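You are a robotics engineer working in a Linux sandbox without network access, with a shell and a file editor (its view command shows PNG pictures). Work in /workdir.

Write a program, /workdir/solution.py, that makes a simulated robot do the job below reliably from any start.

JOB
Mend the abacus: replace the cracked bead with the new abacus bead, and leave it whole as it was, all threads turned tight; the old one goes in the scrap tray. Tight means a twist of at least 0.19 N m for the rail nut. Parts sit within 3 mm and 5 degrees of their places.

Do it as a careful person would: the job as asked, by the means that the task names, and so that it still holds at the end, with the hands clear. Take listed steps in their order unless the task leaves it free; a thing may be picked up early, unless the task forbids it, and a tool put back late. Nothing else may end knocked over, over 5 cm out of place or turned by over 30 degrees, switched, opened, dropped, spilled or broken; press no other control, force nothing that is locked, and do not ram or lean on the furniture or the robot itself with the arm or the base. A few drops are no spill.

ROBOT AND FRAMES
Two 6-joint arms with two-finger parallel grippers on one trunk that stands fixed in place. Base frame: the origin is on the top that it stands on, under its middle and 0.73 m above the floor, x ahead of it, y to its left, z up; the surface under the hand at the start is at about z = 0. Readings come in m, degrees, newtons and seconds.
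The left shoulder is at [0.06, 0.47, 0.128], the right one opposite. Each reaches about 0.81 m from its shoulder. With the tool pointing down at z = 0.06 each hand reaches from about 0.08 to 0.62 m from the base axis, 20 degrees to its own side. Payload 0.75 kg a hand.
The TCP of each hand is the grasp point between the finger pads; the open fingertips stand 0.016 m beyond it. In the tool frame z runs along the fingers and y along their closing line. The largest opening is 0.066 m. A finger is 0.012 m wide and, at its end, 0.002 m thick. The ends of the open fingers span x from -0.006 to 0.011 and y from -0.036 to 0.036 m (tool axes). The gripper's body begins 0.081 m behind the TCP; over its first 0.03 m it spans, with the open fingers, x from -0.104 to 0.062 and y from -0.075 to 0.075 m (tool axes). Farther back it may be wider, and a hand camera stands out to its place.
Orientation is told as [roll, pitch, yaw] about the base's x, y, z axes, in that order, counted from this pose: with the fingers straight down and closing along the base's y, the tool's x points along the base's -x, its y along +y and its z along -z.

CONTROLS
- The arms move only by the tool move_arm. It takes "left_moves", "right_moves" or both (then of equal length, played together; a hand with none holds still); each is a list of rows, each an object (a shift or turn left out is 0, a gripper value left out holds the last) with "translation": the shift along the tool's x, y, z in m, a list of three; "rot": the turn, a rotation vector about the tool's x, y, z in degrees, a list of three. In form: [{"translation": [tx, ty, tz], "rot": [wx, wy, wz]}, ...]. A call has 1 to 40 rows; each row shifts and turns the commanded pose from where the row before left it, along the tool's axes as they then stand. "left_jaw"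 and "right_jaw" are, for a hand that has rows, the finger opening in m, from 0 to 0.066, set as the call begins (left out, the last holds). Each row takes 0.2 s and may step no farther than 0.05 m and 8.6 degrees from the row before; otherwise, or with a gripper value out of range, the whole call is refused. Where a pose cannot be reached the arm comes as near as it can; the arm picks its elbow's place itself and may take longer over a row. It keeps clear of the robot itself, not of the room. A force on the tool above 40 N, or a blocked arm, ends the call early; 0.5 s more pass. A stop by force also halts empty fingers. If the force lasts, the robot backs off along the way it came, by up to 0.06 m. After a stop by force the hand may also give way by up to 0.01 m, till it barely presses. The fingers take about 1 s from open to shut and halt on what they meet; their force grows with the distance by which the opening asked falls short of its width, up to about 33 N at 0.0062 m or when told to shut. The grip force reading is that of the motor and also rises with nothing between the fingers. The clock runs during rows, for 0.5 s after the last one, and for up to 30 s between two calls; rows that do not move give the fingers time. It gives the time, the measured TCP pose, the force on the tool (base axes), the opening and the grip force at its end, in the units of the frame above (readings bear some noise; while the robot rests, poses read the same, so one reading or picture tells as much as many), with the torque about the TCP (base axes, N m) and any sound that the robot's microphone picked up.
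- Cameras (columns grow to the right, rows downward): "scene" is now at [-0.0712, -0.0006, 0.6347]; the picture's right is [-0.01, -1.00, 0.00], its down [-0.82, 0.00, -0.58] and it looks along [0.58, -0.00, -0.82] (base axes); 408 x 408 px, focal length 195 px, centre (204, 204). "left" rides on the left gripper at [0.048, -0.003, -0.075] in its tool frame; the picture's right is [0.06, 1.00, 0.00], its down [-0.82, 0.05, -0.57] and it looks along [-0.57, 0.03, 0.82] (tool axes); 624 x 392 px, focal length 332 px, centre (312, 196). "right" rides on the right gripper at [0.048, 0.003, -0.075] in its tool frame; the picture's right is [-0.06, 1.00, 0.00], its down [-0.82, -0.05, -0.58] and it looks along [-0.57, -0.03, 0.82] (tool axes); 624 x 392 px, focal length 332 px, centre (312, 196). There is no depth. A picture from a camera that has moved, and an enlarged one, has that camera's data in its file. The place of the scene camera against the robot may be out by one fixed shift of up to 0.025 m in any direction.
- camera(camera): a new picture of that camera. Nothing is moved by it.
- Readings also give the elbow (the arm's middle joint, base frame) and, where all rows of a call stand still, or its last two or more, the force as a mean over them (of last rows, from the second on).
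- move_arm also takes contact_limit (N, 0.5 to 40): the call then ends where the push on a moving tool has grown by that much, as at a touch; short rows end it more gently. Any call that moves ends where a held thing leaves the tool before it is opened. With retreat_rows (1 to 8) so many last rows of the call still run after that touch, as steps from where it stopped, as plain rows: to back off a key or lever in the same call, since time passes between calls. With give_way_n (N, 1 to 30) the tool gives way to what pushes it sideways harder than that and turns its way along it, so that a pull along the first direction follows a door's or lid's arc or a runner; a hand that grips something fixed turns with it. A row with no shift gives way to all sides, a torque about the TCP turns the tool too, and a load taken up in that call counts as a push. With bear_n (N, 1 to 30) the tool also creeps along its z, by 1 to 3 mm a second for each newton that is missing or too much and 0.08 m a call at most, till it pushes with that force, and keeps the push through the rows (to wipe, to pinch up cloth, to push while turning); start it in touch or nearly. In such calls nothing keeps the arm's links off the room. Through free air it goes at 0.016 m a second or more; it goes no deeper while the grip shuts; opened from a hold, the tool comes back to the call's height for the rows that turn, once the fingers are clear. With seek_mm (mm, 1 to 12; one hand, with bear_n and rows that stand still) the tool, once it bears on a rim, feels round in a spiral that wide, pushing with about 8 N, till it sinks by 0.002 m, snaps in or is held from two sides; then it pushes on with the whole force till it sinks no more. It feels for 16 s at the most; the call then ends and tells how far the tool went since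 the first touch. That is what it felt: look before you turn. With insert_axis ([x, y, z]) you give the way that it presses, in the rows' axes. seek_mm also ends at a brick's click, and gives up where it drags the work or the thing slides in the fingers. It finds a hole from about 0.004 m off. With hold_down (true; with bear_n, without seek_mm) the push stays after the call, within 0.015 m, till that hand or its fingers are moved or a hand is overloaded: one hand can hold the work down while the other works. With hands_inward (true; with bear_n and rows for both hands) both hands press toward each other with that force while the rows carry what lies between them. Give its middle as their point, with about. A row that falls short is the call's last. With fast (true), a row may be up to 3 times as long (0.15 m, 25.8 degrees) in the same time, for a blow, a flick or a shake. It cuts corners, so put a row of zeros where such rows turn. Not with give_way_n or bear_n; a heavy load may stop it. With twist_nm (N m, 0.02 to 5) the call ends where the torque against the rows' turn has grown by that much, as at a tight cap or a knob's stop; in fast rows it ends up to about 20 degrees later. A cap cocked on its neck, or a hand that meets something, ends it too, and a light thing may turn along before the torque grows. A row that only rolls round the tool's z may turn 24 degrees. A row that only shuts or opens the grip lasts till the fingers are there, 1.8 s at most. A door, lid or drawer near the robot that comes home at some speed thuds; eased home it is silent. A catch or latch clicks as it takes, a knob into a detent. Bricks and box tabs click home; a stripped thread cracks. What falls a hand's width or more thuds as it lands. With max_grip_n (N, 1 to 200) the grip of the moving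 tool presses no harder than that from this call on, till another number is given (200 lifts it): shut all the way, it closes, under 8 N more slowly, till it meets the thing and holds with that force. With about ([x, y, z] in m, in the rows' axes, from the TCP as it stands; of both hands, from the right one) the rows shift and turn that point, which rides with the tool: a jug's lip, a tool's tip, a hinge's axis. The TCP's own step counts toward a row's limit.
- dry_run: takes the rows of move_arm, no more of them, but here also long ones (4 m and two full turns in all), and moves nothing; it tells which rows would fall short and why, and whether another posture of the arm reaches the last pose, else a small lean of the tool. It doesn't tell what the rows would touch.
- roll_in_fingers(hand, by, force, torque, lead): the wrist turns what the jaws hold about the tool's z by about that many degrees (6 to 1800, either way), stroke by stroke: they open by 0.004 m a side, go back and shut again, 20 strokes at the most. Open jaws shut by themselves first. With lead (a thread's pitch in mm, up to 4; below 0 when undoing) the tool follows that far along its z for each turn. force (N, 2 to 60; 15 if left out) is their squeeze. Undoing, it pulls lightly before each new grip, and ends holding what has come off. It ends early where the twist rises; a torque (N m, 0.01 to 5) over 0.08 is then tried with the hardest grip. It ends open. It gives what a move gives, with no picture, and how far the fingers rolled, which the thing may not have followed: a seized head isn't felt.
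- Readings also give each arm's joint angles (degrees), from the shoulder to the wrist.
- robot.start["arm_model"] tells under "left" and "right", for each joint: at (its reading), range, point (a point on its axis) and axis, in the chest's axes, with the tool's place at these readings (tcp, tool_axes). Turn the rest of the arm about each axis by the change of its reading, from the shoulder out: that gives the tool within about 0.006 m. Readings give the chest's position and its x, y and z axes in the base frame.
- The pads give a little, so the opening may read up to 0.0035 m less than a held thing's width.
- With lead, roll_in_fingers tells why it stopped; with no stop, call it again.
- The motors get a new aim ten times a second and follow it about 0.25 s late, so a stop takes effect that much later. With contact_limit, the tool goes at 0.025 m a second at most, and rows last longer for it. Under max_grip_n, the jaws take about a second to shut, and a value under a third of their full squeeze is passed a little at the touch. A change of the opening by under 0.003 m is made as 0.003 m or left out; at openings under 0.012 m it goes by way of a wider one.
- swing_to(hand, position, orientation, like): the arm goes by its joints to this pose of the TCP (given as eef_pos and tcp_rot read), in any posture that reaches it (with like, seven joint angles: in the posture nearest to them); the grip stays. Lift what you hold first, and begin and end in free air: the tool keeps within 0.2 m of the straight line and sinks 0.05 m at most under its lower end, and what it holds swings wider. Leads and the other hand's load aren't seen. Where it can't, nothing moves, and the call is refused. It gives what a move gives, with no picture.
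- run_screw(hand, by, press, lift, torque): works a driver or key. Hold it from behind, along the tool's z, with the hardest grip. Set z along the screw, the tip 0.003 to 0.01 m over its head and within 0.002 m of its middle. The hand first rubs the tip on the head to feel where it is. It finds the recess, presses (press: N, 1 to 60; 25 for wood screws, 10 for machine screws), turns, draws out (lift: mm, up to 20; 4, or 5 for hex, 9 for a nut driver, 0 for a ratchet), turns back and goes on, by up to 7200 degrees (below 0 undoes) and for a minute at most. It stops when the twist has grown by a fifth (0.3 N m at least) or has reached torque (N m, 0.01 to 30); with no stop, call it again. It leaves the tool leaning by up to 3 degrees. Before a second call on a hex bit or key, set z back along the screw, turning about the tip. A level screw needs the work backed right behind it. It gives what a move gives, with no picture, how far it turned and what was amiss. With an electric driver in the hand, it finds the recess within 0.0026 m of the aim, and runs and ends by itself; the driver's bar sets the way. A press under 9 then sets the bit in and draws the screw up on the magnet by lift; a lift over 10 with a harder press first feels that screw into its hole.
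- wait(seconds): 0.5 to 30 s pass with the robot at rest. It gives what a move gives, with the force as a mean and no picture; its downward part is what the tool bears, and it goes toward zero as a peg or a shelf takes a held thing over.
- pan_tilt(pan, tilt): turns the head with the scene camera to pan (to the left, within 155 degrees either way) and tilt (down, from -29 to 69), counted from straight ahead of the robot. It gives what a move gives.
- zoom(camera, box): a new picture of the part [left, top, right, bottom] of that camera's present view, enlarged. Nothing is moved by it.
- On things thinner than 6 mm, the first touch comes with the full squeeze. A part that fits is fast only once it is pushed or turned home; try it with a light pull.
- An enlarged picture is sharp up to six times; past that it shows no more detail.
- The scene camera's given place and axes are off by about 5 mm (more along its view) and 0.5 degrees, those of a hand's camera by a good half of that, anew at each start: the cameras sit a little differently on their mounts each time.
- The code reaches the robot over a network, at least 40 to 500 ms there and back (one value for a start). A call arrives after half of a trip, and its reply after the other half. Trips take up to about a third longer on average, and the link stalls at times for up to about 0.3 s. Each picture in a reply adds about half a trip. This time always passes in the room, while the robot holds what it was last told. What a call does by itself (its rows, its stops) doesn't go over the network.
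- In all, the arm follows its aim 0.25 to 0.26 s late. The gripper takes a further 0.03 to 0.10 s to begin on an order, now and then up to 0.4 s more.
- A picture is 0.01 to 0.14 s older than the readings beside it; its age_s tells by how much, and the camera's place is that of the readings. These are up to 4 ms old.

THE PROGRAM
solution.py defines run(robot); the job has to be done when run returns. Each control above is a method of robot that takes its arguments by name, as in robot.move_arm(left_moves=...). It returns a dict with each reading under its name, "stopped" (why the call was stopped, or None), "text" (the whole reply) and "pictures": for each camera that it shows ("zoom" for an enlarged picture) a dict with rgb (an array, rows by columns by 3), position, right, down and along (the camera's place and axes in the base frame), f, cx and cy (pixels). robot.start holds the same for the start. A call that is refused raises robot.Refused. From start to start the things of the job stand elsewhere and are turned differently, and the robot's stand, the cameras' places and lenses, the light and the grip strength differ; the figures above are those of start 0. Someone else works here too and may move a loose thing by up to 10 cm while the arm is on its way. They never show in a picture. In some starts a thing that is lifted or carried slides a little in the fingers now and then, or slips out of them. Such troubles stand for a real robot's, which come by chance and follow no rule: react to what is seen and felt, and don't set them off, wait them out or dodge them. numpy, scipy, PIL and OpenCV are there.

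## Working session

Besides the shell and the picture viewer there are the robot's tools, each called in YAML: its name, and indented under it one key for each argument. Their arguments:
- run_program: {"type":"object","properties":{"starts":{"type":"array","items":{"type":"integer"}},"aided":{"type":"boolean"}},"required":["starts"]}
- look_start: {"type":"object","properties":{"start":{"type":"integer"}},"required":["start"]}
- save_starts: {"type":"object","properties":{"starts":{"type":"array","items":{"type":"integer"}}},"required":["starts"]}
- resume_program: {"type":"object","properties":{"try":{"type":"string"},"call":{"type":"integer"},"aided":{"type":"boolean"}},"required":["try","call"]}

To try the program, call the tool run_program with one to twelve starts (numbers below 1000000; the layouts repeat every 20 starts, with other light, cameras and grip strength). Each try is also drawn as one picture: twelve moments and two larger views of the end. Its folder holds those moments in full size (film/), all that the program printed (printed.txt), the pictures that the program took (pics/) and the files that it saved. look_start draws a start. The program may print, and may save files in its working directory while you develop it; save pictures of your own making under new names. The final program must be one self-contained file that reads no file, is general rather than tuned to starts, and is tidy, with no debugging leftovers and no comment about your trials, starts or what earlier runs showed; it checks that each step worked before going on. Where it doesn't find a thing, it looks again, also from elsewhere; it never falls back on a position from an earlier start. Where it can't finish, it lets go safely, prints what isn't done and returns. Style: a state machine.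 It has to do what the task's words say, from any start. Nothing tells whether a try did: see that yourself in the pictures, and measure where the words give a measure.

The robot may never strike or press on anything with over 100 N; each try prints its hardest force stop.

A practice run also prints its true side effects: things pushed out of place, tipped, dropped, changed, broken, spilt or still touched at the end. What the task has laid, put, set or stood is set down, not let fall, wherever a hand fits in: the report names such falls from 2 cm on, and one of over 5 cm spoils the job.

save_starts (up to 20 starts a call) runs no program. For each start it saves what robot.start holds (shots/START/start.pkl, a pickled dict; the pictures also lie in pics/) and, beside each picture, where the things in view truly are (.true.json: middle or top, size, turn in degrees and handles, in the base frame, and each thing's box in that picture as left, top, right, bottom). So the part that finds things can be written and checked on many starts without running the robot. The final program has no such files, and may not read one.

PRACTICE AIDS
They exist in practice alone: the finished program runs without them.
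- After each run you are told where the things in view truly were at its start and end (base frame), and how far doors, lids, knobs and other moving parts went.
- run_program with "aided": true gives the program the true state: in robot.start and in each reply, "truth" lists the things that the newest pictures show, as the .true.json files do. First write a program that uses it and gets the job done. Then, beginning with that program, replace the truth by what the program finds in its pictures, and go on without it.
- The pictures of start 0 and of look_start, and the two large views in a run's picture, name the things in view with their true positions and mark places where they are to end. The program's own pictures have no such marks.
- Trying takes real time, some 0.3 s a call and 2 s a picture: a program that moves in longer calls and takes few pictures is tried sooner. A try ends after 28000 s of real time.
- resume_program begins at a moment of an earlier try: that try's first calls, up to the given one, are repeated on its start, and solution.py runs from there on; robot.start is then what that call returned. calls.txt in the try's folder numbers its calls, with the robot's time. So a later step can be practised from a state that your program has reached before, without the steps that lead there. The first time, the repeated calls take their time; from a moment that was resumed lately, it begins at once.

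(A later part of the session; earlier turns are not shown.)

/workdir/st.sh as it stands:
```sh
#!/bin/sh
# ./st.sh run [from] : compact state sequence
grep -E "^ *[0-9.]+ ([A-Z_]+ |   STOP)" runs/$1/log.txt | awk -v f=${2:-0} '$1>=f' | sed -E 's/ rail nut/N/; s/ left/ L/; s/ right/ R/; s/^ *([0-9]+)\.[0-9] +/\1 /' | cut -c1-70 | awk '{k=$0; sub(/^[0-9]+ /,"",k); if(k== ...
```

run_program:
  starts: [5,40,44,46,47,48,52,53,58,41,50,51]
  aided: true

```text
start 5: the program ran to its end; ended at 925 s after 609 calls; force stops 0; side effects: none; picture: runs/019_start5/film.png
truly, at the start (base frame, m): abacus bead middle [0.338, 0.218, 0.033], turned -90.0 degrees; abacus bead middle [0.338, 0.184, 0.033], turned -90.0 degrees; abacus bead middle [0.338, 0.15, 0.033], turned -90.0 degrees; abacus bead middle [0.338, 0.116, 0.033], turned -90.0 degrees; abacus bead middle [0.338, 0.082, 0.033], turned -90.0 degrees; abacus beam middle [0.338, 0.15, 0.059], turned -90.0 degrees; abacus bead middle [0.338, 0.218, 0.074], turned -90.0 degrees; abacus bead middle [0.338, 0.218, 0.091], turned -90.0 degrees; abacus bead middle [0.338, 0.218, 0.108], turned -90.0 degrees; abacus bead middle [0.338, 0.218, 0.125], turned -90.0 degrees; abacus bead middle [0.338, 0.184, 0.074], turned -90.0 degrees; abacus bead middle [0.338, 0.184, 0.091], turned -90.0 degrees; abacus bead middle [0.338, 0.184, 0.108], turned -90.0 degrees; abacus bead middle [0.338, 0.184, 0.125], turned -90.0 degrees; abacus bead middle [0.338, 0.15, 0.074], turned -90.0 degrees; abacus bead middle [0.248, 0.188, 0.009], turned -62.0 degrees
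truly, at the end (base frame, m): abacus bead middle [0.338, 0.218, 0.033], turned -90.0 degrees; abacus bead middle [0.338, 0.184, 0.033], turned -90.0 degrees; abacus bead middle [0.338, 0.15, 0.033], turned -90.0 degrees; abacus bead middle [0.338, 0.116, 0.033], turned -90.0 degrees; abacus bead middle [0.338, 0.082, 0.033], turned -90.0 degrees; abacus beam middle [0.338, 0.15, 0.059], turned -90.0 degrees; abacus bead middle [0.338, 0.218, 0.074], turned -90.0 degrees; abacus bead middle [0.338, 0.218, 0.091], turned -90.0 degrees; abacus bead middle [0.338, 0.218, 0.108], turned -90.0 degrees; abacus bead middle [0.338, 0.218, 0.125], turned -90.0 degrees; abacus bead middle [0.338, 0.184, 0.074], turned -90.0 degrees; abacus bead middle [0.338, 0.184, 0.091], turned -90.0 degrees; abacus bead middle [0.338, 0.184, 0.108], turned -90.0 degrees; abacus bead middle [0.338, 0.184, 0.125], turned -90.0 degrees; abacus bead middle [0.338, 0.15, 0.074], turned -90.0 degrees; abacus bead middle [0.338, 0.151, 0.091], turned -4.0 degrees
The abacus is mended, its nuts are tight, and the cracked bead is in the scrap tray.
t 925 stops 0

start 40: the program ran to its end; ended at 905 s after 534 calls; force stops 0; side effects: none; picture: runs/019_start40/film.png
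truly, at the start (base frame, m): abacus bead middle [0.338, 0.168, 0.033], turned -90.0 degrees; abacus bead middle [0.338, 0.134, 0.033], turned -90.0 degrees; abacus bead middle [0.338, 0.1, 0.033], turned -90.0 degrees; abacus bead middle [0.338, 0.066, 0.033], turned -90.0 degrees; abacus bead middle [0.338, 0.032, 0.033], turned -90.0 degrees; abacus beam middle [0.338, 0.1, 0.059], turned -90.0 degrees; abacus bead middle [0.338, 0.168, 0.074], turned -90.0 degrees; abacus bead middle [0.338, 0.168, 0.091], turned -90.0 degrees; abacus bead middle [0.338, 0.168, 0.108], turned -90.0 degrees; abacus bead middle [0.338, 0.168, 0.125], turned -90.0 degrees; abacus bead middle [0.338, 0.134, 0.074], turned -90.0 degrees; abacus bead middle [0.338, 0.134, 0.091], turned -90.0 degrees; abacus bead middle [0.338, 0.134, 0.108], turned -90.0 degrees; abacus bead middle [0.338, 0.134, 0.125], turned -90.0 degrees; abacus bead middle [0.338, 0.1, 0.074], turned -90.0 degrees; abacus bead middle [0.196, -0.002, 0.009], turned 164.0 degrees
truly, at the end (base frame, m): abacus bead middle [0.338, 0.169, 0.033], turned -90.0 degrees; abacus bead middle [0.338, 0.135, 0.033], turned -90.0 degrees; abacus bead middle [0.338, 0.1, 0.033], turned -90.0 degrees; abacus bead middle [0.338, 0.066, 0.033], turned -90.0 degrees; abacus bead middle [0.338, 0.032, 0.033], turned -91.0 degrees; abacus beam middle [0.338, 0.1, 0.059], turned -90.0 degrees; abacus bead middle [0.338, 0.168, 0.074], turned -90.0 degrees; abacus bead middle [0.338, 0.168, 0.091], turned -90.0 degrees; abacus bead middle [0.338, 0.168, 0.108], turned -90.0 degrees; abacus bead middle [0.338, 0.168, 0.125], turned -90.0 degrees; abacus bead middle [0.338, 0.134, 0.074], turned -90.0 degrees; abacus bead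 middle [0.338, 0.134, 0.091], turned -90.0 degrees; abacus bead middle [0.338, 0.134, 0.108], turned -90.0 degrees; abacus bead middle [0.338, 0.134, 0.125], turned -90.0 degrees; abacus bead middle [0.338, 0.1, 0.074], turned -90.0 degrees; abacus bead middle [0.339, 0.1, 0.091], turned 151.0 degrees
The abacus is mended, its nuts are tight, and the cracked bead is in the scrap tray.
t 905 stops 0

start 44: the program ran to its end; ended at 1063 s after 631 calls; force stops 0; side effects: none; picture: runs/019_start44/film.png
truly, at the start (base frame, m): abacus beam middle [0.288, 0.0, 0.059], turned -90.0 degrees; abacus bead middle [0.288, 0.068, 0.125], turned -90.0 degrees; abacus bead middle [0.13, -0.023, 0.009], turned -77.0 degrees; abacus bead middle [0.288, -0.034, 0.125], turned -90.0 degrees; abacus bead middle [0.288, -0.068, 0.125], turned -90.0 degrees; abacus rail middle [0.288, 0.0, 0.156], turned -90.0 degrees; rail nut middle [0.288, 0.096, 0.17], turned -90.0 degrees; rail nut middle [0.288, -0.096, 0.17], turned -90.0 degrees; soroban scrap top [0.38, -0.186, 0.004], turned 13.0 degrees; abacus frame middle [0.288, 0.0, 0.091], turned -90.0 degrees; scrap tray middle [0.38, -0.186, 0.013], turned 13.0 degrees; leaflet middle [0.626, 0.297, 0.133], turned -85.0 degrees
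truly, at the end (base frame, m): abacus bead middle [0.288, 0.068, 0.033], turned -90.0 degrees; abacus bead middle [0.288, 0.034, 0.033], turned -90.0 degrees; abacus bead middle [0.288, 0.0, 0.033], turned -90.0 degrees; abacus bead middle [0.288, -0.034, 0.033], turned -90.0 degrees; abacus bead middle [0.288, -0.068, 0.033], turned -90.0 degrees; abacus beam middle [0.288, 0.0, 0.059], turned -90.0 degrees; abacus bead middle [0.288, 0.068, 0.074], turned -90.0 degrees; abacus bead middle [0.288, 0.068, 0.091], turned -90.0 degrees; abacus bead middle [0.288, 0.068, 0.108], turned -90.0 degrees; abacus bead middle [0.288, 0.068, 0.125], turned -90.0 degrees; abacus bead middle [0.288, 0.034, 0.074], turned -90.0 degrees; abacus bead middle [0.288, 0.034, 0.091], turned -90.0 degrees; abacus bead middle [0.288, 0.034, 0.108], turned -90.0 degrees; abacus bead middle [0.288, 0.034, 0.125], turned -90.0 degrees; abacus bead middle [0.288, 0.0, 0.074], turned -90.0 degrees; abacus bead middle [0.288, 0.0, 0.091], turned -23.0 degrees
The abacus is mended, its nuts are tight, and the cracked bead is in the scrap tray.
t 1063 stops 0

start 46: the program ran to its end; ended at 867 s after 516 calls; force stops 0; side effects: none; picture: runs/019_start46/film.png
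truly, at the start (base frame, m): abacus beam middle [0.238, 0.1, 0.059], turned -90.0 degrees; abacus bead middle [0.328, 0.257, 0.009], turned 106.0 degrees; abacus rail middle [0.238, 0.1, 0.156], turned -90.0 degrees; rail nut middle [0.238, 0.196, 0.17], turned -90.0 degrees; rail nut middle [0.238, 0.004, 0.17], turned -90.0 degrees; soroban scrap top [0.274, -0.142, 0.004], turned -155.0 degrees; leaflet middle [0.498, 0.278, 0.133], turned -98.0 degrees; abacus frame middle [0.238, 0.1, 0.091], turned -90.0 degrees; scrap tray middle [0.274, -0.142, 0.013], turned -155.0 degrees
truly, at the end (base frame, m): abacus bead middle [0.238, 0.101, 0.033], turned -90.0 degrees; abacus bead middle [0.238, 0.067, 0.033], turned -90.0 degrees; abacus bead middle [0.238, 0.033, 0.033], turned -90.0 degrees; abacus beam middle [0.238, 0.101, 0.059], turned -90.0 degrees; abacus bead middle [0.238, 0.101, 0.074], turned -90.0 degrees; abacus bead middle [0.238, 0.101, 0.091], turned -178.0 degrees; abacus bead middle [0.238, 0.067, 0.074], turned -90.0 degrees; abacus bead middle [0.238, 0.067, 0.091], turned -90.0 degrees; abacus bead middle [0.238, 0.067, 0.108], turned -90.0 degrees; abacus bead middle [0.238, 0.067, 0.125], turned -90.0 degrees; abacus bead middle [0.238, 0.033, 0.074], turned -90.0 degrees; abacus bead middle [0.238, 0.033, 0.091], turned -90.0 degrees; abacus bead middle [0.238, 0.033, 0.108], turned -90.0 degrees; abacus bead middle [0.238, 0.033, 0.125], turned -90.0 degrees; abacus rail middle [0.238, 0.1, 0.156], turned -90.0 degrees; rail nut middle [0.238, 0.197, 0.17], turned -171.0 degrees
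Not done: the far rail nut was not found; the far rail nut is not in its place.
t 867 stops 1

start 47: the program ran to its end; ended at 959 s after 634 calls; force stops 0; side effects: none; picture: runs/019_start47/film.png
truly, at the start (base frame, m): abacus bead middle [0.338, 0.168, 0.033], turned -90.0 degrees; abacus bead middle [0.338, 0.134, 0.033], turned -90.0 degrees; abacus bead middle [0.338, 0.1, 0.033], turned -90.0 degrees; abacus bead middle [0.338, 0.066, 0.033], turned -90.0 degrees; abacus bead middle [0.338, 0.032, 0.033], turned -90.0 degrees; abacus beam middle [0.338, 0.1, 0.059], turned -90.0 degrees; abacus bead middle [0.338, 0.168, 0.074], turned -90.0 degrees; abacus bead middle [0.338, 0.168, 0.091], turned -90.0 degrees; abacus bead middle [0.338, 0.168, 0.108], turned -90.0 degrees; abacus bead middle [0.338, 0.168, 0.125], turned -90.0 degrees; abacus bead middle [0.338, 0.134, 0.074], turned -90.0 degrees; abacus bead middle [0.338, 0.134, 0.091], turned -90.0 degrees; abacus bead middle [0.338, 0.134, 0.108], turned -90.0 degrees; abacus bead middle [0.338, 0.134, 0.125], turned -90.0 degrees; abacus bead middle [0.338, 0.1, 0.074], turned -90.0 degrees; abacus bead middle [0.434, -0.113, 0.009], turned -146.0 degrees
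truly, at the end (base frame, m): abacus bead middle [0.338, 0.169, 0.033], turned -91.0 degrees; abacus bead middle [0.338, 0.135, 0.033], turned -90.0 degrees; abacus bead middle [0.338, 0.1, 0.033], turned -91.0 degrees; abacus bead middle [0.338, 0.066, 0.033], turned -91.0 degrees; abacus bead middle [0.338, 0.032, 0.033], turned -90.0 degrees; abacus beam middle [0.338, 0.1, 0.059], turned -90.0 degrees; abacus bead middle [0.338, 0.168, 0.074], turned -90.0 degrees; abacus bead middle [0.338, 0.168, 0.091], turned -91.0 degrees; abacus bead middle [0.338, 0.168, 0.108], turned -91.0 degrees; abacus bead middle [0.338, 0.168, 0.125], turned -91.0 degrees; abacus bead middle [0.338, 0.134, 0.074], turned -91.0 degrees; abacus bead middle [0.338, 0.134, 0.091], turned -91.0 degrees; abacus bead middle [0.338, 0.134, 0.108], turned -91.0 degrees; abacus bead middle [0.338, 0.134, 0.125], turned -91.0 degrees; abacus bead middle [0.338, 0.1, 0.074], turned -90.0 degrees; abacus bead middle [0.338, 0.1, 0.091], turned -113.0 degrees
The abacus is mended, its nuts are tight, and the cracked bead is in the scrap tray.
t 959 stops 0

start 48: the program ran to its end; ended at 896 s after 602 calls; force stops 0; side effects: none; picture: runs/019_start48/film.png
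truly, at the start (base frame, m): abacus beam middle [0.238, 0.1, 0.059], turned -90.0 degrees; abacus bead middle [0.238, 0.168, 0.125], turned -90.0 degrees; abacus bead middle [0.238, 0.134, 0.125], turned -90.0 degrees; abacus bead middle [0.305, -0.063, 0.009], turned -145.0 degrees; abacus bead middle [0.238, 0.1, 0.125], turned -90.0 degrees; abacus bead middle [0.238, 0.066, 0.125], turned -90.0 degrees; abacus bead middle [0.238, 0.032, 0.125], turned -90.0 degrees; abacus rail middle [0.238, 0.1, 0.156], turned -90.0 degrees; rail nut middle [0.238, 0.196, 0.17], turned -90.0 degrees; rail nut middle [0.238, 0.004, 0.17], turned -90.0 degrees; soroban scrap top [0.126, -0.12, 0.004], turned 146.0 degrees; leaflet middle [0.483, 0.392, 0.133], turned -86.0 degrees; abacus frame middle [0.238, 0.1, 0.091], turned -90.0 degrees; scrap tray middle [0.126, -0.12, 0.013], turned 146.0 degrees
truly, at the end (base frame, m): abacus bead middle [0.238, 0.168, 0.033], turned -90.0 degrees; abacus bead middle [0.238, 0.134, 0.033], turned -90.0 degrees; abacus bead middle [0.238, 0.1, 0.033], turned -90.0 degrees; abacus bead middle [0.238, 0.066, 0.033], turned -90.0 degrees; abacus bead middle [0.238, 0.032, 0.033], turned -90.0 degrees; abacus beam middle [0.238, 0.1, 0.059], turned -90.0 degrees; abacus bead middle [0.238, 0.168, 0.074], turned -90.0 degrees; abacus bead middle [0.238, 0.168, 0.091], turned -90.0 degrees; abacus bead middle [0.238, 0.168, 0.108], turned -90.0 degrees; abacus bead middle [0.238, 0.168, 0.125], turned -90.0 degrees; abacus bead middle [0.238, 0.134, 0.074], turned -90.0 degrees; abacus bead middle [0.238, 0.134, 0.091], turned -90.0 degrees; abacus bead middle [0.238, 0.134, 0.108], turned -90.0 degrees; abacus bead middle [0.238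, 0.134, 0.125], turned -90.0 degrees; abacus bead middle [0.238, 0.1, 0.074], turned -90.0 degrees; abacus bead middle [0.238, 0.1, 0.091], turned 170.0 degrees
The abacus is mended, its nuts are tight, and the cracked bead is in the scrap tray.
t 896 stops 0

start 52: the program ran to its end; ended at 890 s after 573 calls; force stops 0; side effects: none; picture: runs/019_start52/film.png
truly, at the start (base frame, m): abacus beam middle [0.238, 0.05, 0.059], turned -90.0 degrees; abacus bead middle [0.238, 0.118, 0.074], turned -90.0 degrees; abacus bead middle [0.238, 0.118, 0.108], turned -90.0 degrees; abacus bead middle [0.238, 0.118, 0.125], turned -90.0 degrees; abacus bead middle [0.238, 0.084, 0.091], turned -90.0 degrees; abacus bead middle [0.238, 0.084, 0.108], turned -90.0 degrees; abacus bead middle [0.238, 0.084, 0.125], turned -90.0 degrees; abacus bead middle [0.14, -0.198, 0.009], turned -6.0 degrees; abacus bead middle [0.238, 0.05, 0.108], turned -90.0 degrees; abacus bead middle [0.238, 0.05, 0.125], turned -90.0 degrees; abacus bead middle [0.238, 0.016, 0.091], turned -90.0 degrees; abacus bead middle [0.238, 0.016, 0.125], turned -90.0 degrees; abacus bead middle [0.238, -0.018, 0.108], turned -90.0 degrees; abacus bead middle [0.238, -0.018, 0.125], turned -90.0 degrees; abacus rail middle [0.238, 0.05, 0.156], turned -90.0 degrees; rail nut middle [0.238, 0.146, 0.17], turned -90.0 degrees
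truly, at the end (base frame, m): abacus bead middle [0.238, 0.119, 0.033], turned -90.0 degrees; abacus bead middle [0.238, 0.085, 0.033], turned -90.0 degrees; abacus bead middle [0.238, 0.051, 0.033], turned -90.0 degrees; abacus bead middle [0.238, 0.017, 0.033], turned -90.0 degrees; abacus bead middle [0.238, -0.017, 0.033], turned -90.0 degrees; abacus beam middle [0.238, 0.051, 0.059], turned -90.0 degrees; abacus bead middle [0.238, 0.119, 0.074], turned -90.0 degrees; abacus bead middle [0.238, 0.119, 0.091], turned -90.0 degrees; abacus bead middle [0.238, 0.119, 0.108], turned -90.0 degrees; abacus bead middle [0.238, 0.119, 0.125], turned -90.0 degrees; abacus bead middle [0.238, 0.085, 0.074], turned -90.0 degrees; abacus bead middle [0.238, 0.085, 0.091], turned -90.0 degrees; abacus bead middle [0.238, 0.085, 0.108], turned -90.0 degrees; abacus bead middle [0.238, 0.085, 0.125], turned -90.0 degrees; abacus bead middle [0.238, 0.051, 0.074], turned -90.0 degrees; abacus bead middle [0.238, 0.051, 0.091], turned -81.0 degrees
The abacus is mended, its nuts are tight, and the cracked bead is in the scrap tray.
t 890 stops 0

start 53: the program ran to its end; ended at 992 s after 569 calls; force stops 0; side effects: none; picture: runs/019_start53/film.png
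truly, at the start (base frame, m): abacus bead middle [0.288, 0.218, 0.033], turned -90.0 degrees; abacus bead middle [0.288, 0.184, 0.033], turned -90.0 degrees; abacus bead middle [0.288, 0.15, 0.033], turned -90.0 degrees; abacus bead middle [0.288, 0.116, 0.033], turned -90.0 degrees; abacus bead middle [0.288, 0.082, 0.033], turned -90.0 degrees; abacus beam middle [0.288, 0.15, 0.059], turned -90.0 degrees; abacus bead middle [0.288, 0.218, 0.074], turned -90.0 degrees; abacus bead middle [0.288, 0.218, 0.091], turned -90.0 degrees; abacus bead middle [0.288, 0.218, 0.108], turned -90.0 degrees; abacus bead middle [0.288, 0.218, 0.125], turned -90.0 degrees; abacus bead middle [0.288, 0.184, 0.074], turned -90.0 degrees; abacus bead middle [0.288, 0.184, 0.091], turned -90.0 degrees; abacus bead middle [0.288, 0.184, 0.108], turned -90.0 degrees; abacus bead middle [0.288, 0.184, 0.125], turned -90.0 degrees; abacus bead middle [0.288, 0.15, 0.074], turned -90.0 degrees; abacus bead middle [0.265, -0.086, 0.009], turned -96.0 degrees
truly, at the end (base frame, m): abacus bead middle [0.288, 0.219, 0.033], turned -90.0 degrees; abacus bead middle [0.288, 0.185, 0.033], turned -90.0 degrees; abacus bead middle [0.288, 0.151, 0.033], turned -90.0 degrees; abacus bead middle [0.288, 0.117, 0.033], turned -90.0 degrees; abacus bead middle [0.287, 0.083, 0.033], turned -91.0 degrees; abacus beam middle [0.288, 0.151, 0.059], turned -90.0 degrees; abacus bead middle [0.288, 0.219, 0.074], turned -90.0 degrees; abacus bead middle [0.288, 0.219, 0.091], turned -90.0 degrees; abacus bead middle [0.288, 0.219, 0.108], turned -90.0 degrees; abacus bead middle [0.288, 0.219, 0.125], turned -90.0 degrees; abacus bead middle [0.288, 0.185, 0.074], turned -90.0 degrees; abacus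 bead middle [0.288, 0.185, 0.091], turned -90.0 degrees; abacus bead middle [0.288, 0.185, 0.108], turned -90.0 degrees; abacus bead middle [0.288, 0.185, 0.125], turned -90.0 degrees; abacus bead middle [0.288, 0.151, 0.074], turned -90.0 degrees; abacus bead middle [0.288, 0.15, 0.091], turned -145.0 degrees
The abacus is mended, its nuts are tight, and the cracked bead is in the scrap tray.
t 992 stops 0

start 58: the program ran to its end; ended at 862 s after 563 calls; force stops 0; side effects: none; picture: runs/019_start58/film.png
truly, at the start (base frame, m): abacus beam middle [0.288, 0.15, 0.059], turned -90.0 degrees; abacus bead middle [0.288, 0.218, 0.125], turned -90.0 degrees; abacus bead middle [0.288, 0.184, 0.125], turned -90.0 degrees; abacus bead middle [0.444, 0.142, 0.009], turned -141.0 degrees; abacus bead middle [0.288, 0.15, 0.125], turned -90.0 degrees; abacus bead middle [0.288, 0.116, 0.125], turned -90.0 degrees; abacus bead middle [0.288, 0.082, 0.125], turned -90.0 degrees; abacus rail middle [0.288, 0.15, 0.156], turned -90.0 degrees; rail nut middle [0.288, 0.246, 0.17], turned -90.0 degrees; rail nut middle [0.288, 0.054, 0.17], turned -90.0 degrees; soroban scrap top [0.402, -0.072, 0.004], turned -178.0 degrees; leaflet middle [0.52, 0.523, 0.133], turned -102.0 degrees; abacus frame middle [0.288, 0.15, 0.091], turned -90.0 degrees
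truly, at the end (base frame, m): abacus bead middle [0.288, 0.219, 0.033], turned -90.0 degrees; abacus bead middle [0.288, 0.185, 0.033], turned -90.0 degrees; abacus bead middle [0.288, 0.151, 0.033], turned -90.0 degrees; abacus bead middle [0.288, 0.117, 0.033], turned -90.0 degrees; abacus bead middle [0.288, 0.083, 0.033], turned -90.0 degrees; abacus beam middle [0.288, 0.151, 0.059], turned -90.0 degrees; abacus bead middle [0.288, 0.219, 0.074], turned -90.0 degrees; abacus bead middle [0.288, 0.219, 0.091], turned -90.0 degrees; abacus bead middle [0.288, 0.219, 0.108], turned -90.0 degrees; abacus bead middle [0.288, 0.219, 0.125], turned -90.0 degrees; abacus bead middle [0.288, 0.185, 0.074], turned -90.0 degrees; abacus bead middle [0.288, 0.185, 0.091], turned -90.0 degrees; abacus bead middle [0.288, 0.185, 0.108], turned -90.0 degrees; abacus bead middle [0.288, 0.185, 0.125], turned -90.0 degrees; abacus bead middle [0.288, 0.151, 0.074], turned -90.0 degrees; abacus bead middle [0.288, 0.151, 0.091], turned -180.0 degrees
The abacus is mended, its nuts are tight, and the cracked bead is in the scrap tray.
t 862 stops 2

start 41: the program ran to its end; ended at 1092 s after 652 calls; force stops 0; side effects: none; picture: runs/019_start41/film.png
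truly, at the start (base frame, m): abacus bead middle [0.338, 0.168, 0.033], turned -90.0 degrees; abacus bead middle [0.338, 0.134, 0.033], turned -90.0 degrees; abacus bead middle [0.338, 0.1, 0.033], turned -90.0 degrees; abacus bead middle [0.338, 0.066, 0.033], turned -90.0 degrees; abacus bead middle [0.338, 0.032, 0.033], turned -90.0 degrees; abacus beam middle [0.338, 0.1, 0.059], turned -90.0 degrees; abacus bead middle [0.338, 0.168, 0.074], turned -90.0 degrees; abacus bead middle [0.338, 0.168, 0.091], turned -90.0 degrees; abacus bead middle [0.338, 0.168, 0.108], turned -90.0 degrees; abacus bead middle [0.338, 0.168, 0.125], turned -90.0 degrees; abacus bead middle [0.338, 0.134, 0.074], turned -90.0 degrees; abacus bead middle [0.338, 0.134, 0.091], turned -90.0 degrees; abacus bead middle [0.338, 0.134, 0.108], turned -90.0 degrees; abacus bead middle [0.338, 0.134, 0.125], turned -90.0 degrees; abacus bead middle [0.338, 0.1, 0.074], turned -90.0 degrees; abacus bead middle [0.197, 0.057, 0.009], turned 133.0 degrees
truly, at the end (base frame, m): abacus bead middle [0.338, 0.169, 0.033], turned -90.0 degrees; abacus bead middle [0.338, 0.134, 0.033], turned -90.0 degrees; abacus bead middle [0.338, 0.1, 0.033], turned -90.0 degrees; abacus bead middle [0.338, 0.066, 0.033], turned -90.0 degrees; abacus bead middle [0.338, 0.032, 0.033], turned -90.0 degrees; abacus beam middle [0.338, 0.1, 0.059], turned -90.0 degrees; abacus bead middle [0.338, 0.168, 0.074], turned -90.0 degrees; abacus bead middle [0.338, 0.168, 0.091], turned -90.0 degrees; abacus bead middle [0.338, 0.168, 0.108], turned -90.0 degrees; abacus bead middle [0.338, 0.168, 0.125], turned -90.0 degrees; abacus bead middle [0.338, 0.134, 0.074], turned -90.0 degrees; abacus bead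 middle [0.338, 0.134, 0.091], turned -90.0 degrees; abacus bead middle [0.338, 0.134, 0.108], turned -90.0 degrees; abacus bead middle [0.338, 0.134, 0.125], turned -90.0 degrees; abacus bead middle [0.338, 0.1, 0.074], turned -91.0 degrees; abacus bead middle [0.338, 0.1, 0.091], turned 101.0 degrees
The abacus is mended, its nuts are tight, and the cracked bead is in the scrap tray.
t 1092 stops 0

start 50: the program ran to its end; ended at 999 s after 642 calls; force stops 0; side effects: none; picture: runs/019_start50/film.png
truly, at the start (base frame, m): abacus bead middle [0.338, 0.168, 0.033], turned -90.0 degrees; abacus bead middle [0.338, 0.134, 0.033], turned -90.0 degrees; abacus bead middle [0.338, 0.1, 0.033], turned -90.0 degrees; abacus bead middle [0.338, 0.066, 0.033], turned -90.0 degrees; abacus bead middle [0.338, 0.032, 0.033], turned -90.0 degrees; abacus beam middle [0.338, 0.1, 0.059], turned -90.0 degrees; abacus bead middle [0.338, 0.168, 0.074], turned -90.0 degrees; abacus bead middle [0.338, 0.168, 0.091], turned -90.0 degrees; abacus bead middle [0.338, 0.168, 0.108], turned -90.0 degrees; abacus bead middle [0.338, 0.168, 0.125], turned -90.0 degrees; abacus bead middle [0.338, 0.134, 0.074], turned -90.0 degrees; abacus bead middle [0.338, 0.134, 0.091], turned -90.0 degrees; abacus bead middle [0.338, 0.134, 0.108], turned -90.0 degrees; abacus bead middle [0.338, 0.134, 0.125], turned -90.0 degrees; abacus bead middle [0.338, 0.1, 0.074], turned -90.0 degrees; abacus bead middle [0.451, -0.003, 0.009], turned -61.0 degrees
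truly, at the end (base frame, m): abacus bead middle [0.339, 0.169, 0.033], turned -89.0 degrees; abacus bead middle [0.339, 0.135, 0.033], turned -89.0 degrees; abacus bead middle [0.339, 0.101, 0.033], turned -89.0 degrees; abacus bead middle [0.339, 0.067, 0.033], turned -89.0 degrees; abacus bead middle [0.339, 0.033, 0.033], turned -86.0 degrees; abacus beam middle [0.339, 0.101, 0.059], turned -90.0 degrees; abacus bead middle [0.339, 0.169, 0.074], turned -90.0 degrees; abacus bead middle [0.339, 0.169, 0.091], turned -90.0 degrees; abacus bead middle [0.339, 0.169, 0.108], turned -91.0 degrees; abacus bead middle [0.339, 0.169, 0.125], turned -91.0 degrees; abacus bead middle [0.339, 0.135, 0.074], turned -89.0 degrees; abacus bead middle [0.339, 0.135, 0.091], turned -89.0 degrees; abacus bead middle [0.339, 0.135, 0.108], turned -89.0 degrees; abacus bead middle [0.339, 0.135, 0.125], turned -90.0 degrees; abacus bead middle [0.339, 0.101, 0.074], turned -90.0 degrees; abacus bead middle [0.339, 0.101, 0.091], turned -67.0 degrees
The abacus is mended, its nuts are tight, and the cracked bead is in the scrap tray.
t 999 stops 1

start 51: the program ran to its end; ended at 899 s after 624 calls; force stops 0; side effects: none; picture: runs/019_start51/film.png
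truly, at the start (base frame, m): abacus bead middle [0.288, 0.168, 0.033], turned -90.0 degrees; abacus bead middle [0.288, 0.134, 0.033], turned -90.0 degrees; abacus bead middle [0.288, 0.1, 0.033], turned -90.0 degrees; abacus bead middle [0.288, 0.066, 0.033], turned -90.0 degrees; abacus bead middle [0.288, 0.032, 0.033], turned -90.0 degrees; abacus beam middle [0.288, 0.1, 0.059], turned -90.0 degrees; abacus bead middle [0.288, 0.168, 0.074], turned -90.0 degrees; abacus bead middle [0.288, 0.168, 0.091], turned -90.0 degrees; abacus bead middle [0.288, 0.168, 0.108], turned -90.0 degrees; abacus bead middle [0.288, 0.134, 0.074], turned -90.0 degrees; abacus bead middle [0.288, 0.134, 0.091], turned -90.0 degrees; abacus bead middle [0.288, 0.134, 0.108], turned -90.0 degrees; abacus bead middle [0.288, 0.134, 0.125], turned -90.0 degrees; abacus bead middle [0.288, 0.1, 0.074], turned -90.0 degrees; abacus bead middle [0.192, 0.119, 0.009], turned -20.0 degrees; abacus bead middle [0.288, 0.1, 0.108], turned -90.0 degrees
truly, at the end (base frame, m): abacus bead middle [0.288, 0.168, 0.033], turned -89.0 degrees; abacus bead middle [0.288, 0.133, 0.033], turned -90.0 degrees; abacus bead middle [0.288, 0.099, 0.033], turned -90.0 degrees; abacus bead middle [0.288, 0.065, 0.033], turned -90.0 degrees; abacus bead middle [0.288, 0.031, 0.033], turned -90.0 degrees; abacus beam middle [0.288, 0.099, 0.059], turned -90.0 degrees; abacus bead middle [0.288, 0.167, 0.074], turned -90.0 degrees; abacus bead middle [0.288, 0.167, 0.091], turned -90.0 degrees; abacus bead middle [0.288, 0.167, 0.108], turned -91.0 degrees; abacus bead middle [0.288, 0.167, 0.125], turned -90.0 degrees; abacus bead middle [0.288, 0.133, 0.074], turned -90.0 degrees; abacus bead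 middle [0.288, 0.133, 0.091], turned -90.0 degrees; abacus bead middle [0.288, 0.133, 0.108], turned -90.0 degrees; abacus bead middle [0.288, 0.133, 0.125], turned -90.0 degrees; abacus bead middle [0.288, 0.099, 0.074], turned -90.0 degrees; abacus bead middle [0.288, 0.099, 0.091], turned 70.0 degrees
The abacus is mended, its nuts are tight, and the cracked bead is in the scrap tray.
t 899 stops 3
```

```bash
cd /workdir; for s in 46 58 50 51 41 44; do echo "== $s"; ./st.sh 019_start$s; done; grep -h "wring" runs/019_start*/log.txt | awk '{printf "%s ", $3} END{print ""}'
```

```text
== 46
| 0 SURVEY   | 9 INSPECT   | 24 SEARCH new bead L | 34 UNSCREW nearN L | 135 LIFT_NUT nearN L | 139 SET_DOWN nearN L | 149 UNSCREW farN L | 252 LIFT_NUT farN L | 256 SET_DOWN farN L | 267 TAKE_OFF rail L | 280 SET_DOWN rail L | 292 TAKE_OFF bead L | 307 SET_DOWN bead L | 319 TAKE_OFF bead L | 333 SET_DOWN bead L | 344 TAKE_OFF cracked bead L | 362 SCRAP cracked bead L | 375 PICK_UP new bead L | 375 LOOK_CLOSER new bead L | 383 PICK_UP new bead L | 404 SET_DOWN new bead L | 417 PICK_UP new bead L | 438 PUT_ON new bead L | 456 PICK_UP bead L | 468 PUT_ON bead L | 486 PICK_UP bead L | 500 PUT_ON bead L | 519 PICK_UP rail L | 531 PUT_ON rail L | 552 PICK_UP nearN L | 557 SEARCH nearN L | 562 PICK_UP nearN L | 573 PUT_ON nearN L | 593 SCREW_ON nearN L | 659 TIGHTEN nearN L | 702 PICK_UP farN L | 715 PUT_ON farN L | 720 STOP stopped in row 17 (left hand): the held thing L the tool; the | 720 RECOVER farN L | 726 SEARCH farN L | 861 FINISH farN L | 866 REPORT farN L 
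== 58
| 0 SURVEY   | 6 INSPECT   | 22 SEARCH new bead L | 32 UNSCREW nearN L | 141 LIFT_NUT nearN L | 146 SET_DOWN nearN L | 154 STOP stopped in row 6 (left hand): the held thing L the tool; the  | 154 RECOVER nearN L | 160 SEARCH nearN L | 162 UNSCREW farN L | 271 LIFT_NUT farN L | 276 SET_DOWN farN L | 287 TAKE_OFF rail L | 298 SET_DOWN rail L | 310 TAKE_OFF bead L | 329 SET_DOWN bead L | 339 TAKE_OFF bead L | 358 SET_DOWN bead L | 370 TAKE_OFF cracked bead L | 391 SCRAP cracked bead L | 405 PICK_UP new bead L | 425 PUT_ON new bead L | 443 PICK_UP bead L | 459 PUT_ON bead L | 477 PICK_UP bead L | 490 PUT_ON bead L | 507 PICK_UP rail L | 519 PUT_ON rail L | 542 PICK_UP nearN L | 556 PUT_ON nearN L (x2) | 592 SCREW_ON nearN L | 666 TIGHTEN nearN L | 702 PICK_UP farN L | 717 STOP stopped in row 6 (left hand): the held thing L the tool; the  | 717 RECOVER farN L | 723 SEARCH farN L | 725 PICK_UP farN L | 738 PUT_ON farN L | 754 SCREW_ON farN L | 817 TIGHTEN farN L | 852 CHECK  L | 855 FINISH  L | 861 REPORT  L 
== 50
| 0 SURVEY   | 9 INSPECT   | 26 SEARCH new bead L | 35 UNSCREW nearN L | 148 LIFT_NUT nearN L | 152 SET_DOWN nearN L | 162 UNSCREW farN L | 286 LIFT_NUT farN L | 286 RECOVER farN L | 292 UNSCREW farN L | 331 STOP stopped in row 6 (left hand): the held thing L the tool; the  | 331 RECOVER farN L | 337 UNSCREW farN L | 363 LIFT_NUT farN L | 369 SET_DOWN farN L | 379 TAKE_OFF rail L | 392 SET_DOWN rail L | 403 TAKE_OFF bead L | 421 SET_DOWN bead L | 431 TAKE_OFF bead L | 453 SET_DOWN bead L | 464 TAKE_OFF cracked bead L | 484 SCRAP cracked bead L | 499 PICK_UP new bead L | 519 SET_DOWN new bead L | 533 PICK_UP new bead L | 544 PUT_ON new bead L | 562 PICK_UP bead L | 576 PUT_ON bead L | 595 PICK_UP bead L | 608 PUT_ON bead L | 626 PICK_UP rail L | 639 PUT_ON rail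 L | 658 PICK_UP nearN L | 671 PUT_ON nearN L | 691 SCREW_ON nearN L | 754 TIGHTEN nearN L | 811 PICK_UP farN L | 826 PUT_ON farN L | 846 SCREW_ON farN L | 924 TIGHTEN farN L | 987 CHECK  L | 994 FINISH  L | 998 REPORT  L 
== 51
| 0 SURVEY   | 9 INSPECT   | 22 SEARCH new bead L | 26 UNSCREW nearN L | 129 LIFT_NUT nearN L | 133 SET_DOWN nearN L | 143 UNSCREW farN L | 272 LIFT_NUT farN L | 277 SET_DOWN farN L | 288 TAKE_OFF rail L | 302 SET_DOWN rail L | 313 TAKE_OFF bead L | 328 SET_DOWN bead L | 339 TAKE_OFF bead L | 355 SET_DOWN bead L | 365 TAKE_OFF cracked bead L | 386 SCRAP cracked bead L | 399 PICK_UP new bead L | 421 PUT_ON new bead L | 441 PICK_UP bead L | 454 STOP stopped in row 6 (left hand): the held thing L the tool; the  | 454 RECOVER bead L | 460 SEARCH bead L | 462 PICK_UP bead L | 477 PUT_ON bead L | 497 PICK_UP bead L | 508 PUT_ON bead L | 526 PICK_UP rail L | 537 PUT_ON rail L | 558 PICK_UP nearN L | 570 PUT_ON nearN L | 589 SCREW_ON nearN L | 657 TIGHTEN nearN L | 702 PICK_UP farN L | 715 PUT_ON farN L | 717 STOP stopped in row 4 (left hand): the held thing L the tool; the  | 717 RECOVER farN L | 723 SEARCH farN L | 724 PICK_UP farN L | 736 PUT_ON farN L | 750 SCREW_ON farN L | 769 STOP stopped in row 2 (left hand): the arm was blocked (hand on so | 769 RECOVER farN L | 775 SCREW_ON farN L | 844 TIGHTEN farN L | 890 CHECK  L | 893 FINISH  L | 899 REPORT  L 
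== 41
| 0 SURVEY   | 10 INSPECT   | 29 SEARCH new bead L | 34 UNSCREW nearN L | 150 LIFT_NUT nearN L | 155 SET_DOWN nearN L | 166 UNSCREW farN L | 299 LIFT_NUT farN L | 307 UNSCREW farN L | 336 LIFT_NUT farN L | 341 SET_DOWN farN L | 352 TAKE_OFF rail L | 372 SET_DOWN rail L | 387 TAKE_OFF bead L | 402 SET_DOWN bead L | 414 TAKE_OFF bead L | 433 SET_DOWN bead L | 444 TAKE_OFF cracked bead L | 467 SCRAP cracked bead L | 467 SET_DOWN cracked bead L | 480 PICK_UP cracked bead L | 514 SCRAP cracked bead R | 528 PICK_UP new bead R | 548 PUT_ON new bead L | 553 SET_DOWN new bead L | 568 PICK_UP new bead L | 580 PUT_ON new bead L | 600 PICK_UP bead L | 618 PUT_ON bead L | 626 SET_DOWN bead L | 638 PICK_UP bead L | 650 PUT_ON bead L | 673 PICK_UP bead L | 691 PUT_ON bead L | 718 PICK_UP rail L | 731 PUT_ON rail L | 750 PICK_UP nearN L | 764 PUT_ON nearN L | 785 SCREW_ON nearN L | 857 TIGHTEN nearN L | 899 PICK_UP farN L | 916 PUT_ON farN L | 938 SCREW_ON farN L | 1019 TIGHTEN farN L | 1079 CHECK  L | 1087 FINISH  L | 1091 REPORT  L 
== 44
| 0 SURVEY   | 10 INSPECT   | 28 SEARCH new bead L | 32 UNSCREW nearN L | 163 LIFT_NUT nearN L | 168 SET_DOWN nearN L | 178 UNSCREW farN L | 302 LIFT_NUT farN R | 307 SET_DOWN farN R | 319 TAKE_OFF rail R | 340 SET_DOWN rail L | 351 TAKE_OFF bead L | 368 SET_DOWN bead L | 380 TAKE_OFF bead L | 401 SET_DOWN bead L | 412 TAKE_OFF cracked bead L | 436 SCRAP cracked bead L | 436 SET_DOWN cracked bead L | 448 PICK_UP cracked bead L | 471 SCRAP cracked bead R | 486 PICK_UP new bead R | 509 SET_DOWN new bead L | 524 PICK_UP new bead L | 540 PUT_ON new bead L | 562 PICK_UP bead L | 575 PUT_ON bead L | 602 PICK_UP bead L | 618 PUT_ON bead L | 645 PICK_UP rail L | 662 PUT_ON rail L (x3) | 726 PICK_UP nearN L | 744 PUT_ON nearN L | 764 SCREW_ON nearN L |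 835 TIGHTEN nearN L | 879 PICK_UP farN L | 901 PUT_ON farN R | 921 SCREW_ON farN R | 1003 TIGHTEN farN R | 1046 CHECK  R | 1057 FINISH  L | 1062 REPORT  L 
0.11 0.36 0.10 0.43 0.10 0.44 0.08 0.11 0.43 0.10 0.41 0.09 0.44 0.09 0.24 0.39 0.10 0.40 0.12 0.09 0.39 0.11 0.12 0.46 0.06 0.07 0.36 0.09 0.45 0.12 0.14 0.43 0.08 0.08 0.43 0.09 0.15 0.29 0.31 0.07 0.29 0.43 0.09 0.08 0.39 0.10 0.49 0.09 0.10 0.46 0.08 0.51 0.10 0.44 0.10 0.37 0.11 0.38 
```

View /workdir/runs/019_start46/film.png

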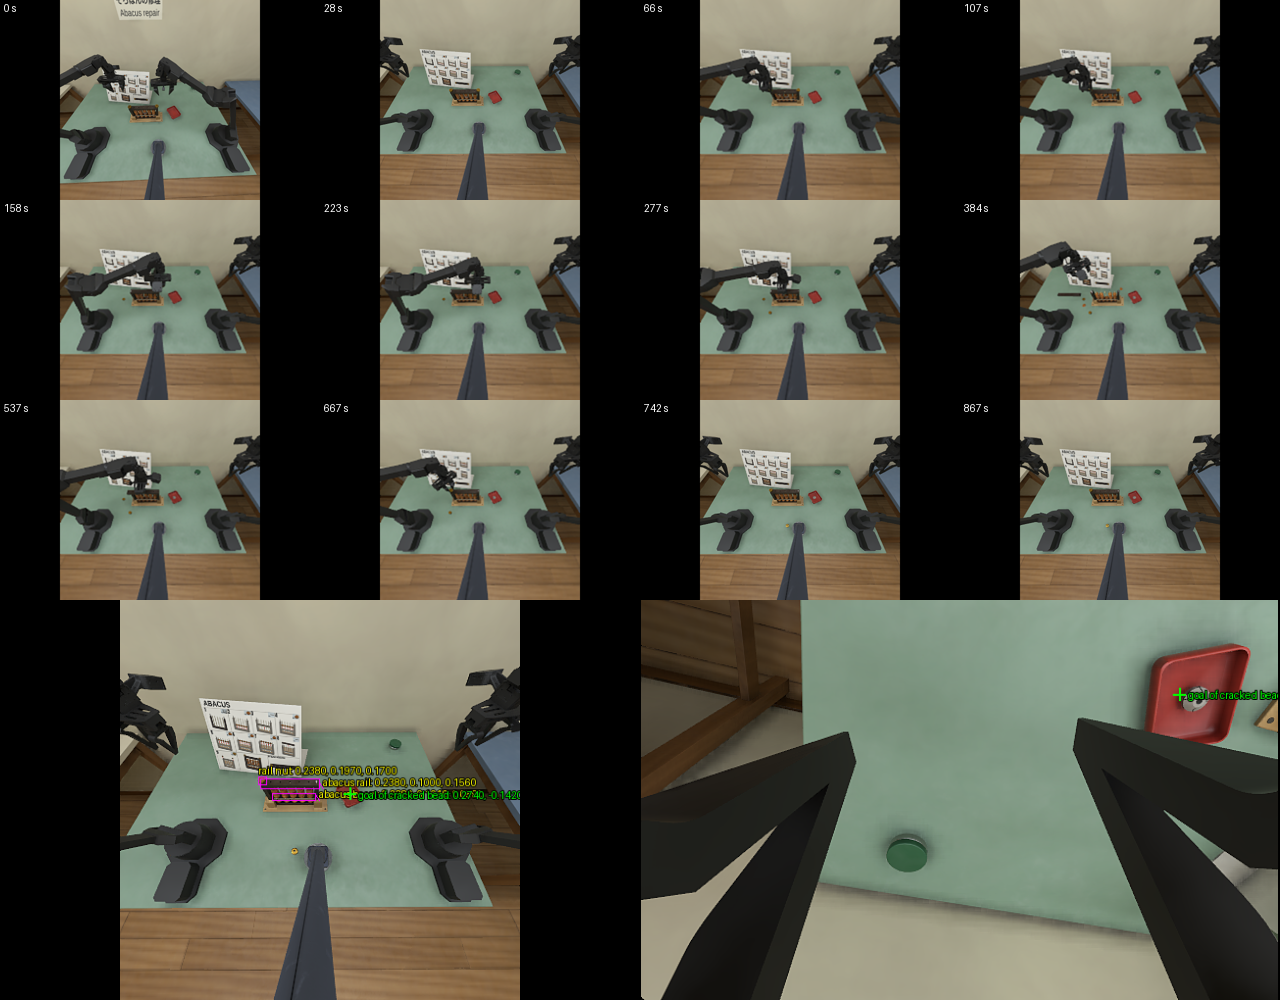

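```bash
cd /workdir && for s in 5 40 47 48 52 53; do echo "== $s"; ./st.sh 019_start$s | sed 's/ L / /g'; done; grep -l "wring 0.31" runs/019_start*/log.txt
```

```text
== 5
| 0 SURVEY   | 6 INSPECT   | 21 SEARCH new bead | 27 UNSCREW nearN | 131 LIFT_NUT nearN | 135 SET_DOWN nearN | 144 UNSCREW farN | 270 LIFT_NUT farN | 275 SET_DOWN farN | 284 TAKE_OFF rail | 302 SET_DOWN rail | 312 TAKE_OFF bead | 328 SET_DOWN bead | 339 TAKE_OFF bead | 359 SET_DOWN bead | 369 TAKE_OFF cracked bead | 387 SCRAP cracked bead (x2) | 418 PICK_UP new bead | 433 SET_DOWN new bead | 445 PICK_UP new bead | 457 PUT_ON new bead | 463 SET_DOWN new bead | 474 PICK_UP new bead | 487 PUT_ON new bead | 504 PICK_UP bead | 518 PUT_ON bead | 537 PICK_UP bead | 550 PUT_ON bead | 558 SET_DOWN bead | 563 PUT_ON bead | 579 PICK_UP rail | 590 PUT_ON rail | 619 PICK_UP nearN | 635 PUT_ON nearN | 660 SCREW_ON nearN | 731 TIGHTEN nearN | 765 PICK_UP farN | 781 PUT_ON farN | 796 SCREW_ON farN | 869 TIGHTEN farN | 915 CHECK  | 919 FINISH  | 924 REPORT  
== 40
| 0 SURVEY   | 9 INSPECT   | 27 SEARCH new bead | 31 UNSCREW nearN | 141 LIFT_NUT nearN | 146 SET_DOWN nearN | 156 UNSCREW farN | 297 LIFT_NUT farN | 301 SET_DOWN farN | 312 TAKE_OFF rail | 326 SET_DOWN rail | 337 TAKE_OFF bead | 354 SET_DOWN bead | 364 TAKE_OFF bead | 379 SET_DOWN bead | 390 TAKE_OFF cracked bead | 406 SCRAP cracked bead | 406 SET_DOWN cracked bead | 420 PICK_UP cracked bead | 444 SCRAP cracked bead R | 456 PICK_UP new bead R | 477 PUT_ON new bead | 497 PICK_UP bead | 510 PUT_ON bead | 532 PICK_UP bead | 544 PUT_ON bead | 563 PICK_UP rail | 578 PUT_ON rail | 597 PICK_UP nearN | 610 PUT_ON nearN | 628 SCREW_ON nearN | 696 TIGHTEN nearN | 736 PICK_UP farN | 752 PUT_ON farN | 767 SCREW_ON farN | 856 TIGHTEN farN | 892 CHECK  | 900 FINISH  |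 904 REPORT  
== 47
| 0 SURVEY   | 9 INSPECT   | 25 SEARCH new bead | 29 UNSCREW nearN | 131 LIFT_NUT nearN | 135 SET_DOWN nearN | 145 UNSCREW farN | 261 LIFT_NUT farN | 265 SET_DOWN farN | 276 TAKE_OFF rail | 291 SET_DOWN rail | 301 TAKE_OFF bead | 318 SET_DOWN bead | 329 TAKE_OFF bead | 345 SET_DOWN bead | 355 TAKE_OFF cracked bead | 376 SCRAP cracked bead | 392 PICK_UP new bead | 424 SET_DOWN new bead R | 439 PICK_UP new bead R | 461 PUT_ON new bead | 480 PICK_UP bead | 492 PUT_ON bead | 496 SET_DOWN bead | 507 PICK_UP bead | 520 PUT_ON bead | 538 PICK_UP bead | 552 SET_DOWN bead | 560 PICK_UP bead | 570 PUT_ON bead | 588 PICK_UP rail | 601 PUT_ON rail | 621 PICK_UP nearN (x3) | 639 PUT_ON nearN | 660 SCREW_ON nearN | 731 TIGHTEN nearN | 766 PICK_UP farN | 783 PUT_ON farN | 800 SCREW_ON farN | 891 TIGHTEN farN | 948 CHECK  | 955 FINISH  | 959 REPORT  
== 48
| 0 SURVEY   | 9 INSPECT   | 24 SEARCH new bead | 30 UNSCREW nearN | 129 LIFT_NUT nearN | 133 SET_DOWN nearN | 144 UNSCREW farN | 257 LIFT_NUT farN | 261 SET_DOWN farN | 270 TAKE_OFF rail | 288 SET_DOWN rail | 298 TAKE_OFF bead | 312 SET_DOWN bead | 322 TAKE_OFF bead | 339 SET_DOWN bead | 349 TAKE_OFF cracked bead | 367 SCRAP cracked bead | 367 SET_DOWN cracked bead | 380 PICK_UP cracked bead | 408 SCRAP cracked bead R | 419 PICK_UP new bead R | 441 PUT_ON new bead | 458 PICK_UP bead | 470 PUT_ON bead | 487 PICK_UP bead | 499 PUT_ON bead | 505 SET_DOWN bead | 515 PICK_UP bead | 528 PUT_ON bead | 543 PICK_UP rail | 556 PUT_ON rail | 577 PICK_UP nearN | 589 PUT_ON nearN | 607 SCREW_ON nearN | 680 TIGHTEN nearN | 724 PICK_UP farN | 742 PUT_ON farN (x2) | 776 SCREW_ON farN | 842 TIGHTEN farN | 886 CHECK  | 890 FINISH  | 895 REPORT  
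== 52
| 0 SURVEY   | 9 INSPECT   | 24 SEARCH new bead | 29 UNSCREW nearN | 125 LIFT_NUT nearN | 130 SET_DOWN nearN | 139 UNSCREW farN | 256 LIFT_NUT farN R | 260 SET_DOWN farN R | 271 TAKE_OFF rail R | 292 SET_DOWN rail | 302 TAKE_OFF bead | 319 SET_DOWN bead | 329 TAKE_OFF bead | 345 SET_DOWN bead | 356 TAKE_OFF cracked bead | 376 SCRAP cracked bead | 376 SET_DOWN cracked bead | 387 PICK_UP cracked bead | 405 SCRAP cracked bead R | 418 PICK_UP new bead R | 444 SET_DOWN new bead | 458 PICK_UP new bead | 472 PUT_ON new bead | 490 PICK_UP bead | 502 PUT_ON bead | 521 PICK_UP bead | 533 PUT_ON bead | 549 PICK_UP rail | 564 PUT_ON rail | 584 PICK_UP nearN | 596 PUT_ON nearN | 618 SCREW_ON nearN | 694 TIGHTEN nearN | 724 PICK_UP farN | 742 PUT_ON farN R | 758 SCREW_ON farN R | 826 TIGHTEN farN R | 875 CHECK  R | 886 FINISH  | 889 REPORT  
== 53
| 0 SURVEY   | 10 INSPECT   | 28 SEARCH new bead | 34 UNSCREW nearN | 151 LIFT_NUT nearN | 156 SET_DOWN nearN | 168 UNSCREW farN | 302 LIFT_NUT farN | 307 SET_DOWN farN | 318 TAKE_OFF rail | 337 SET_DOWN rail | 348 TAKE_OFF bead | 364 SET_DOWN bead | 376 TAKE_OFF bead | 394 SET_DOWN bead | 405 TAKE_OFF cracked bead | 428 SCRAP cracked bead | 428 SET_DOWN cracked bead | 442 PICK_UP cracked bead | 467 SCRAP cracked bead R | 480 PICK_UP new bead R | 507 SET_DOWN new bead | 520 PICK_UP new bead | 533 PUT_ON new bead | 553 PICK_UP bead | 566 PUT_ON bead | 588 PICK_UP bead | 602 PUT_ON bead | 623 PICK_UP rail | 637 PUT_ON rail | 658 PICK_UP nearN | 675 PUT_ON nearN | 701 SCREW_ON nearN | 777 TIGHTEN nearN | 816 PICK_UP farN | 837 PUT_ON farN | 854 SCREW_ON farN | 939 TIGHTEN farN | 981 CHECK  | 985 FINISH  | 992 REPORT  
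runs/019_start50/log.txt
```

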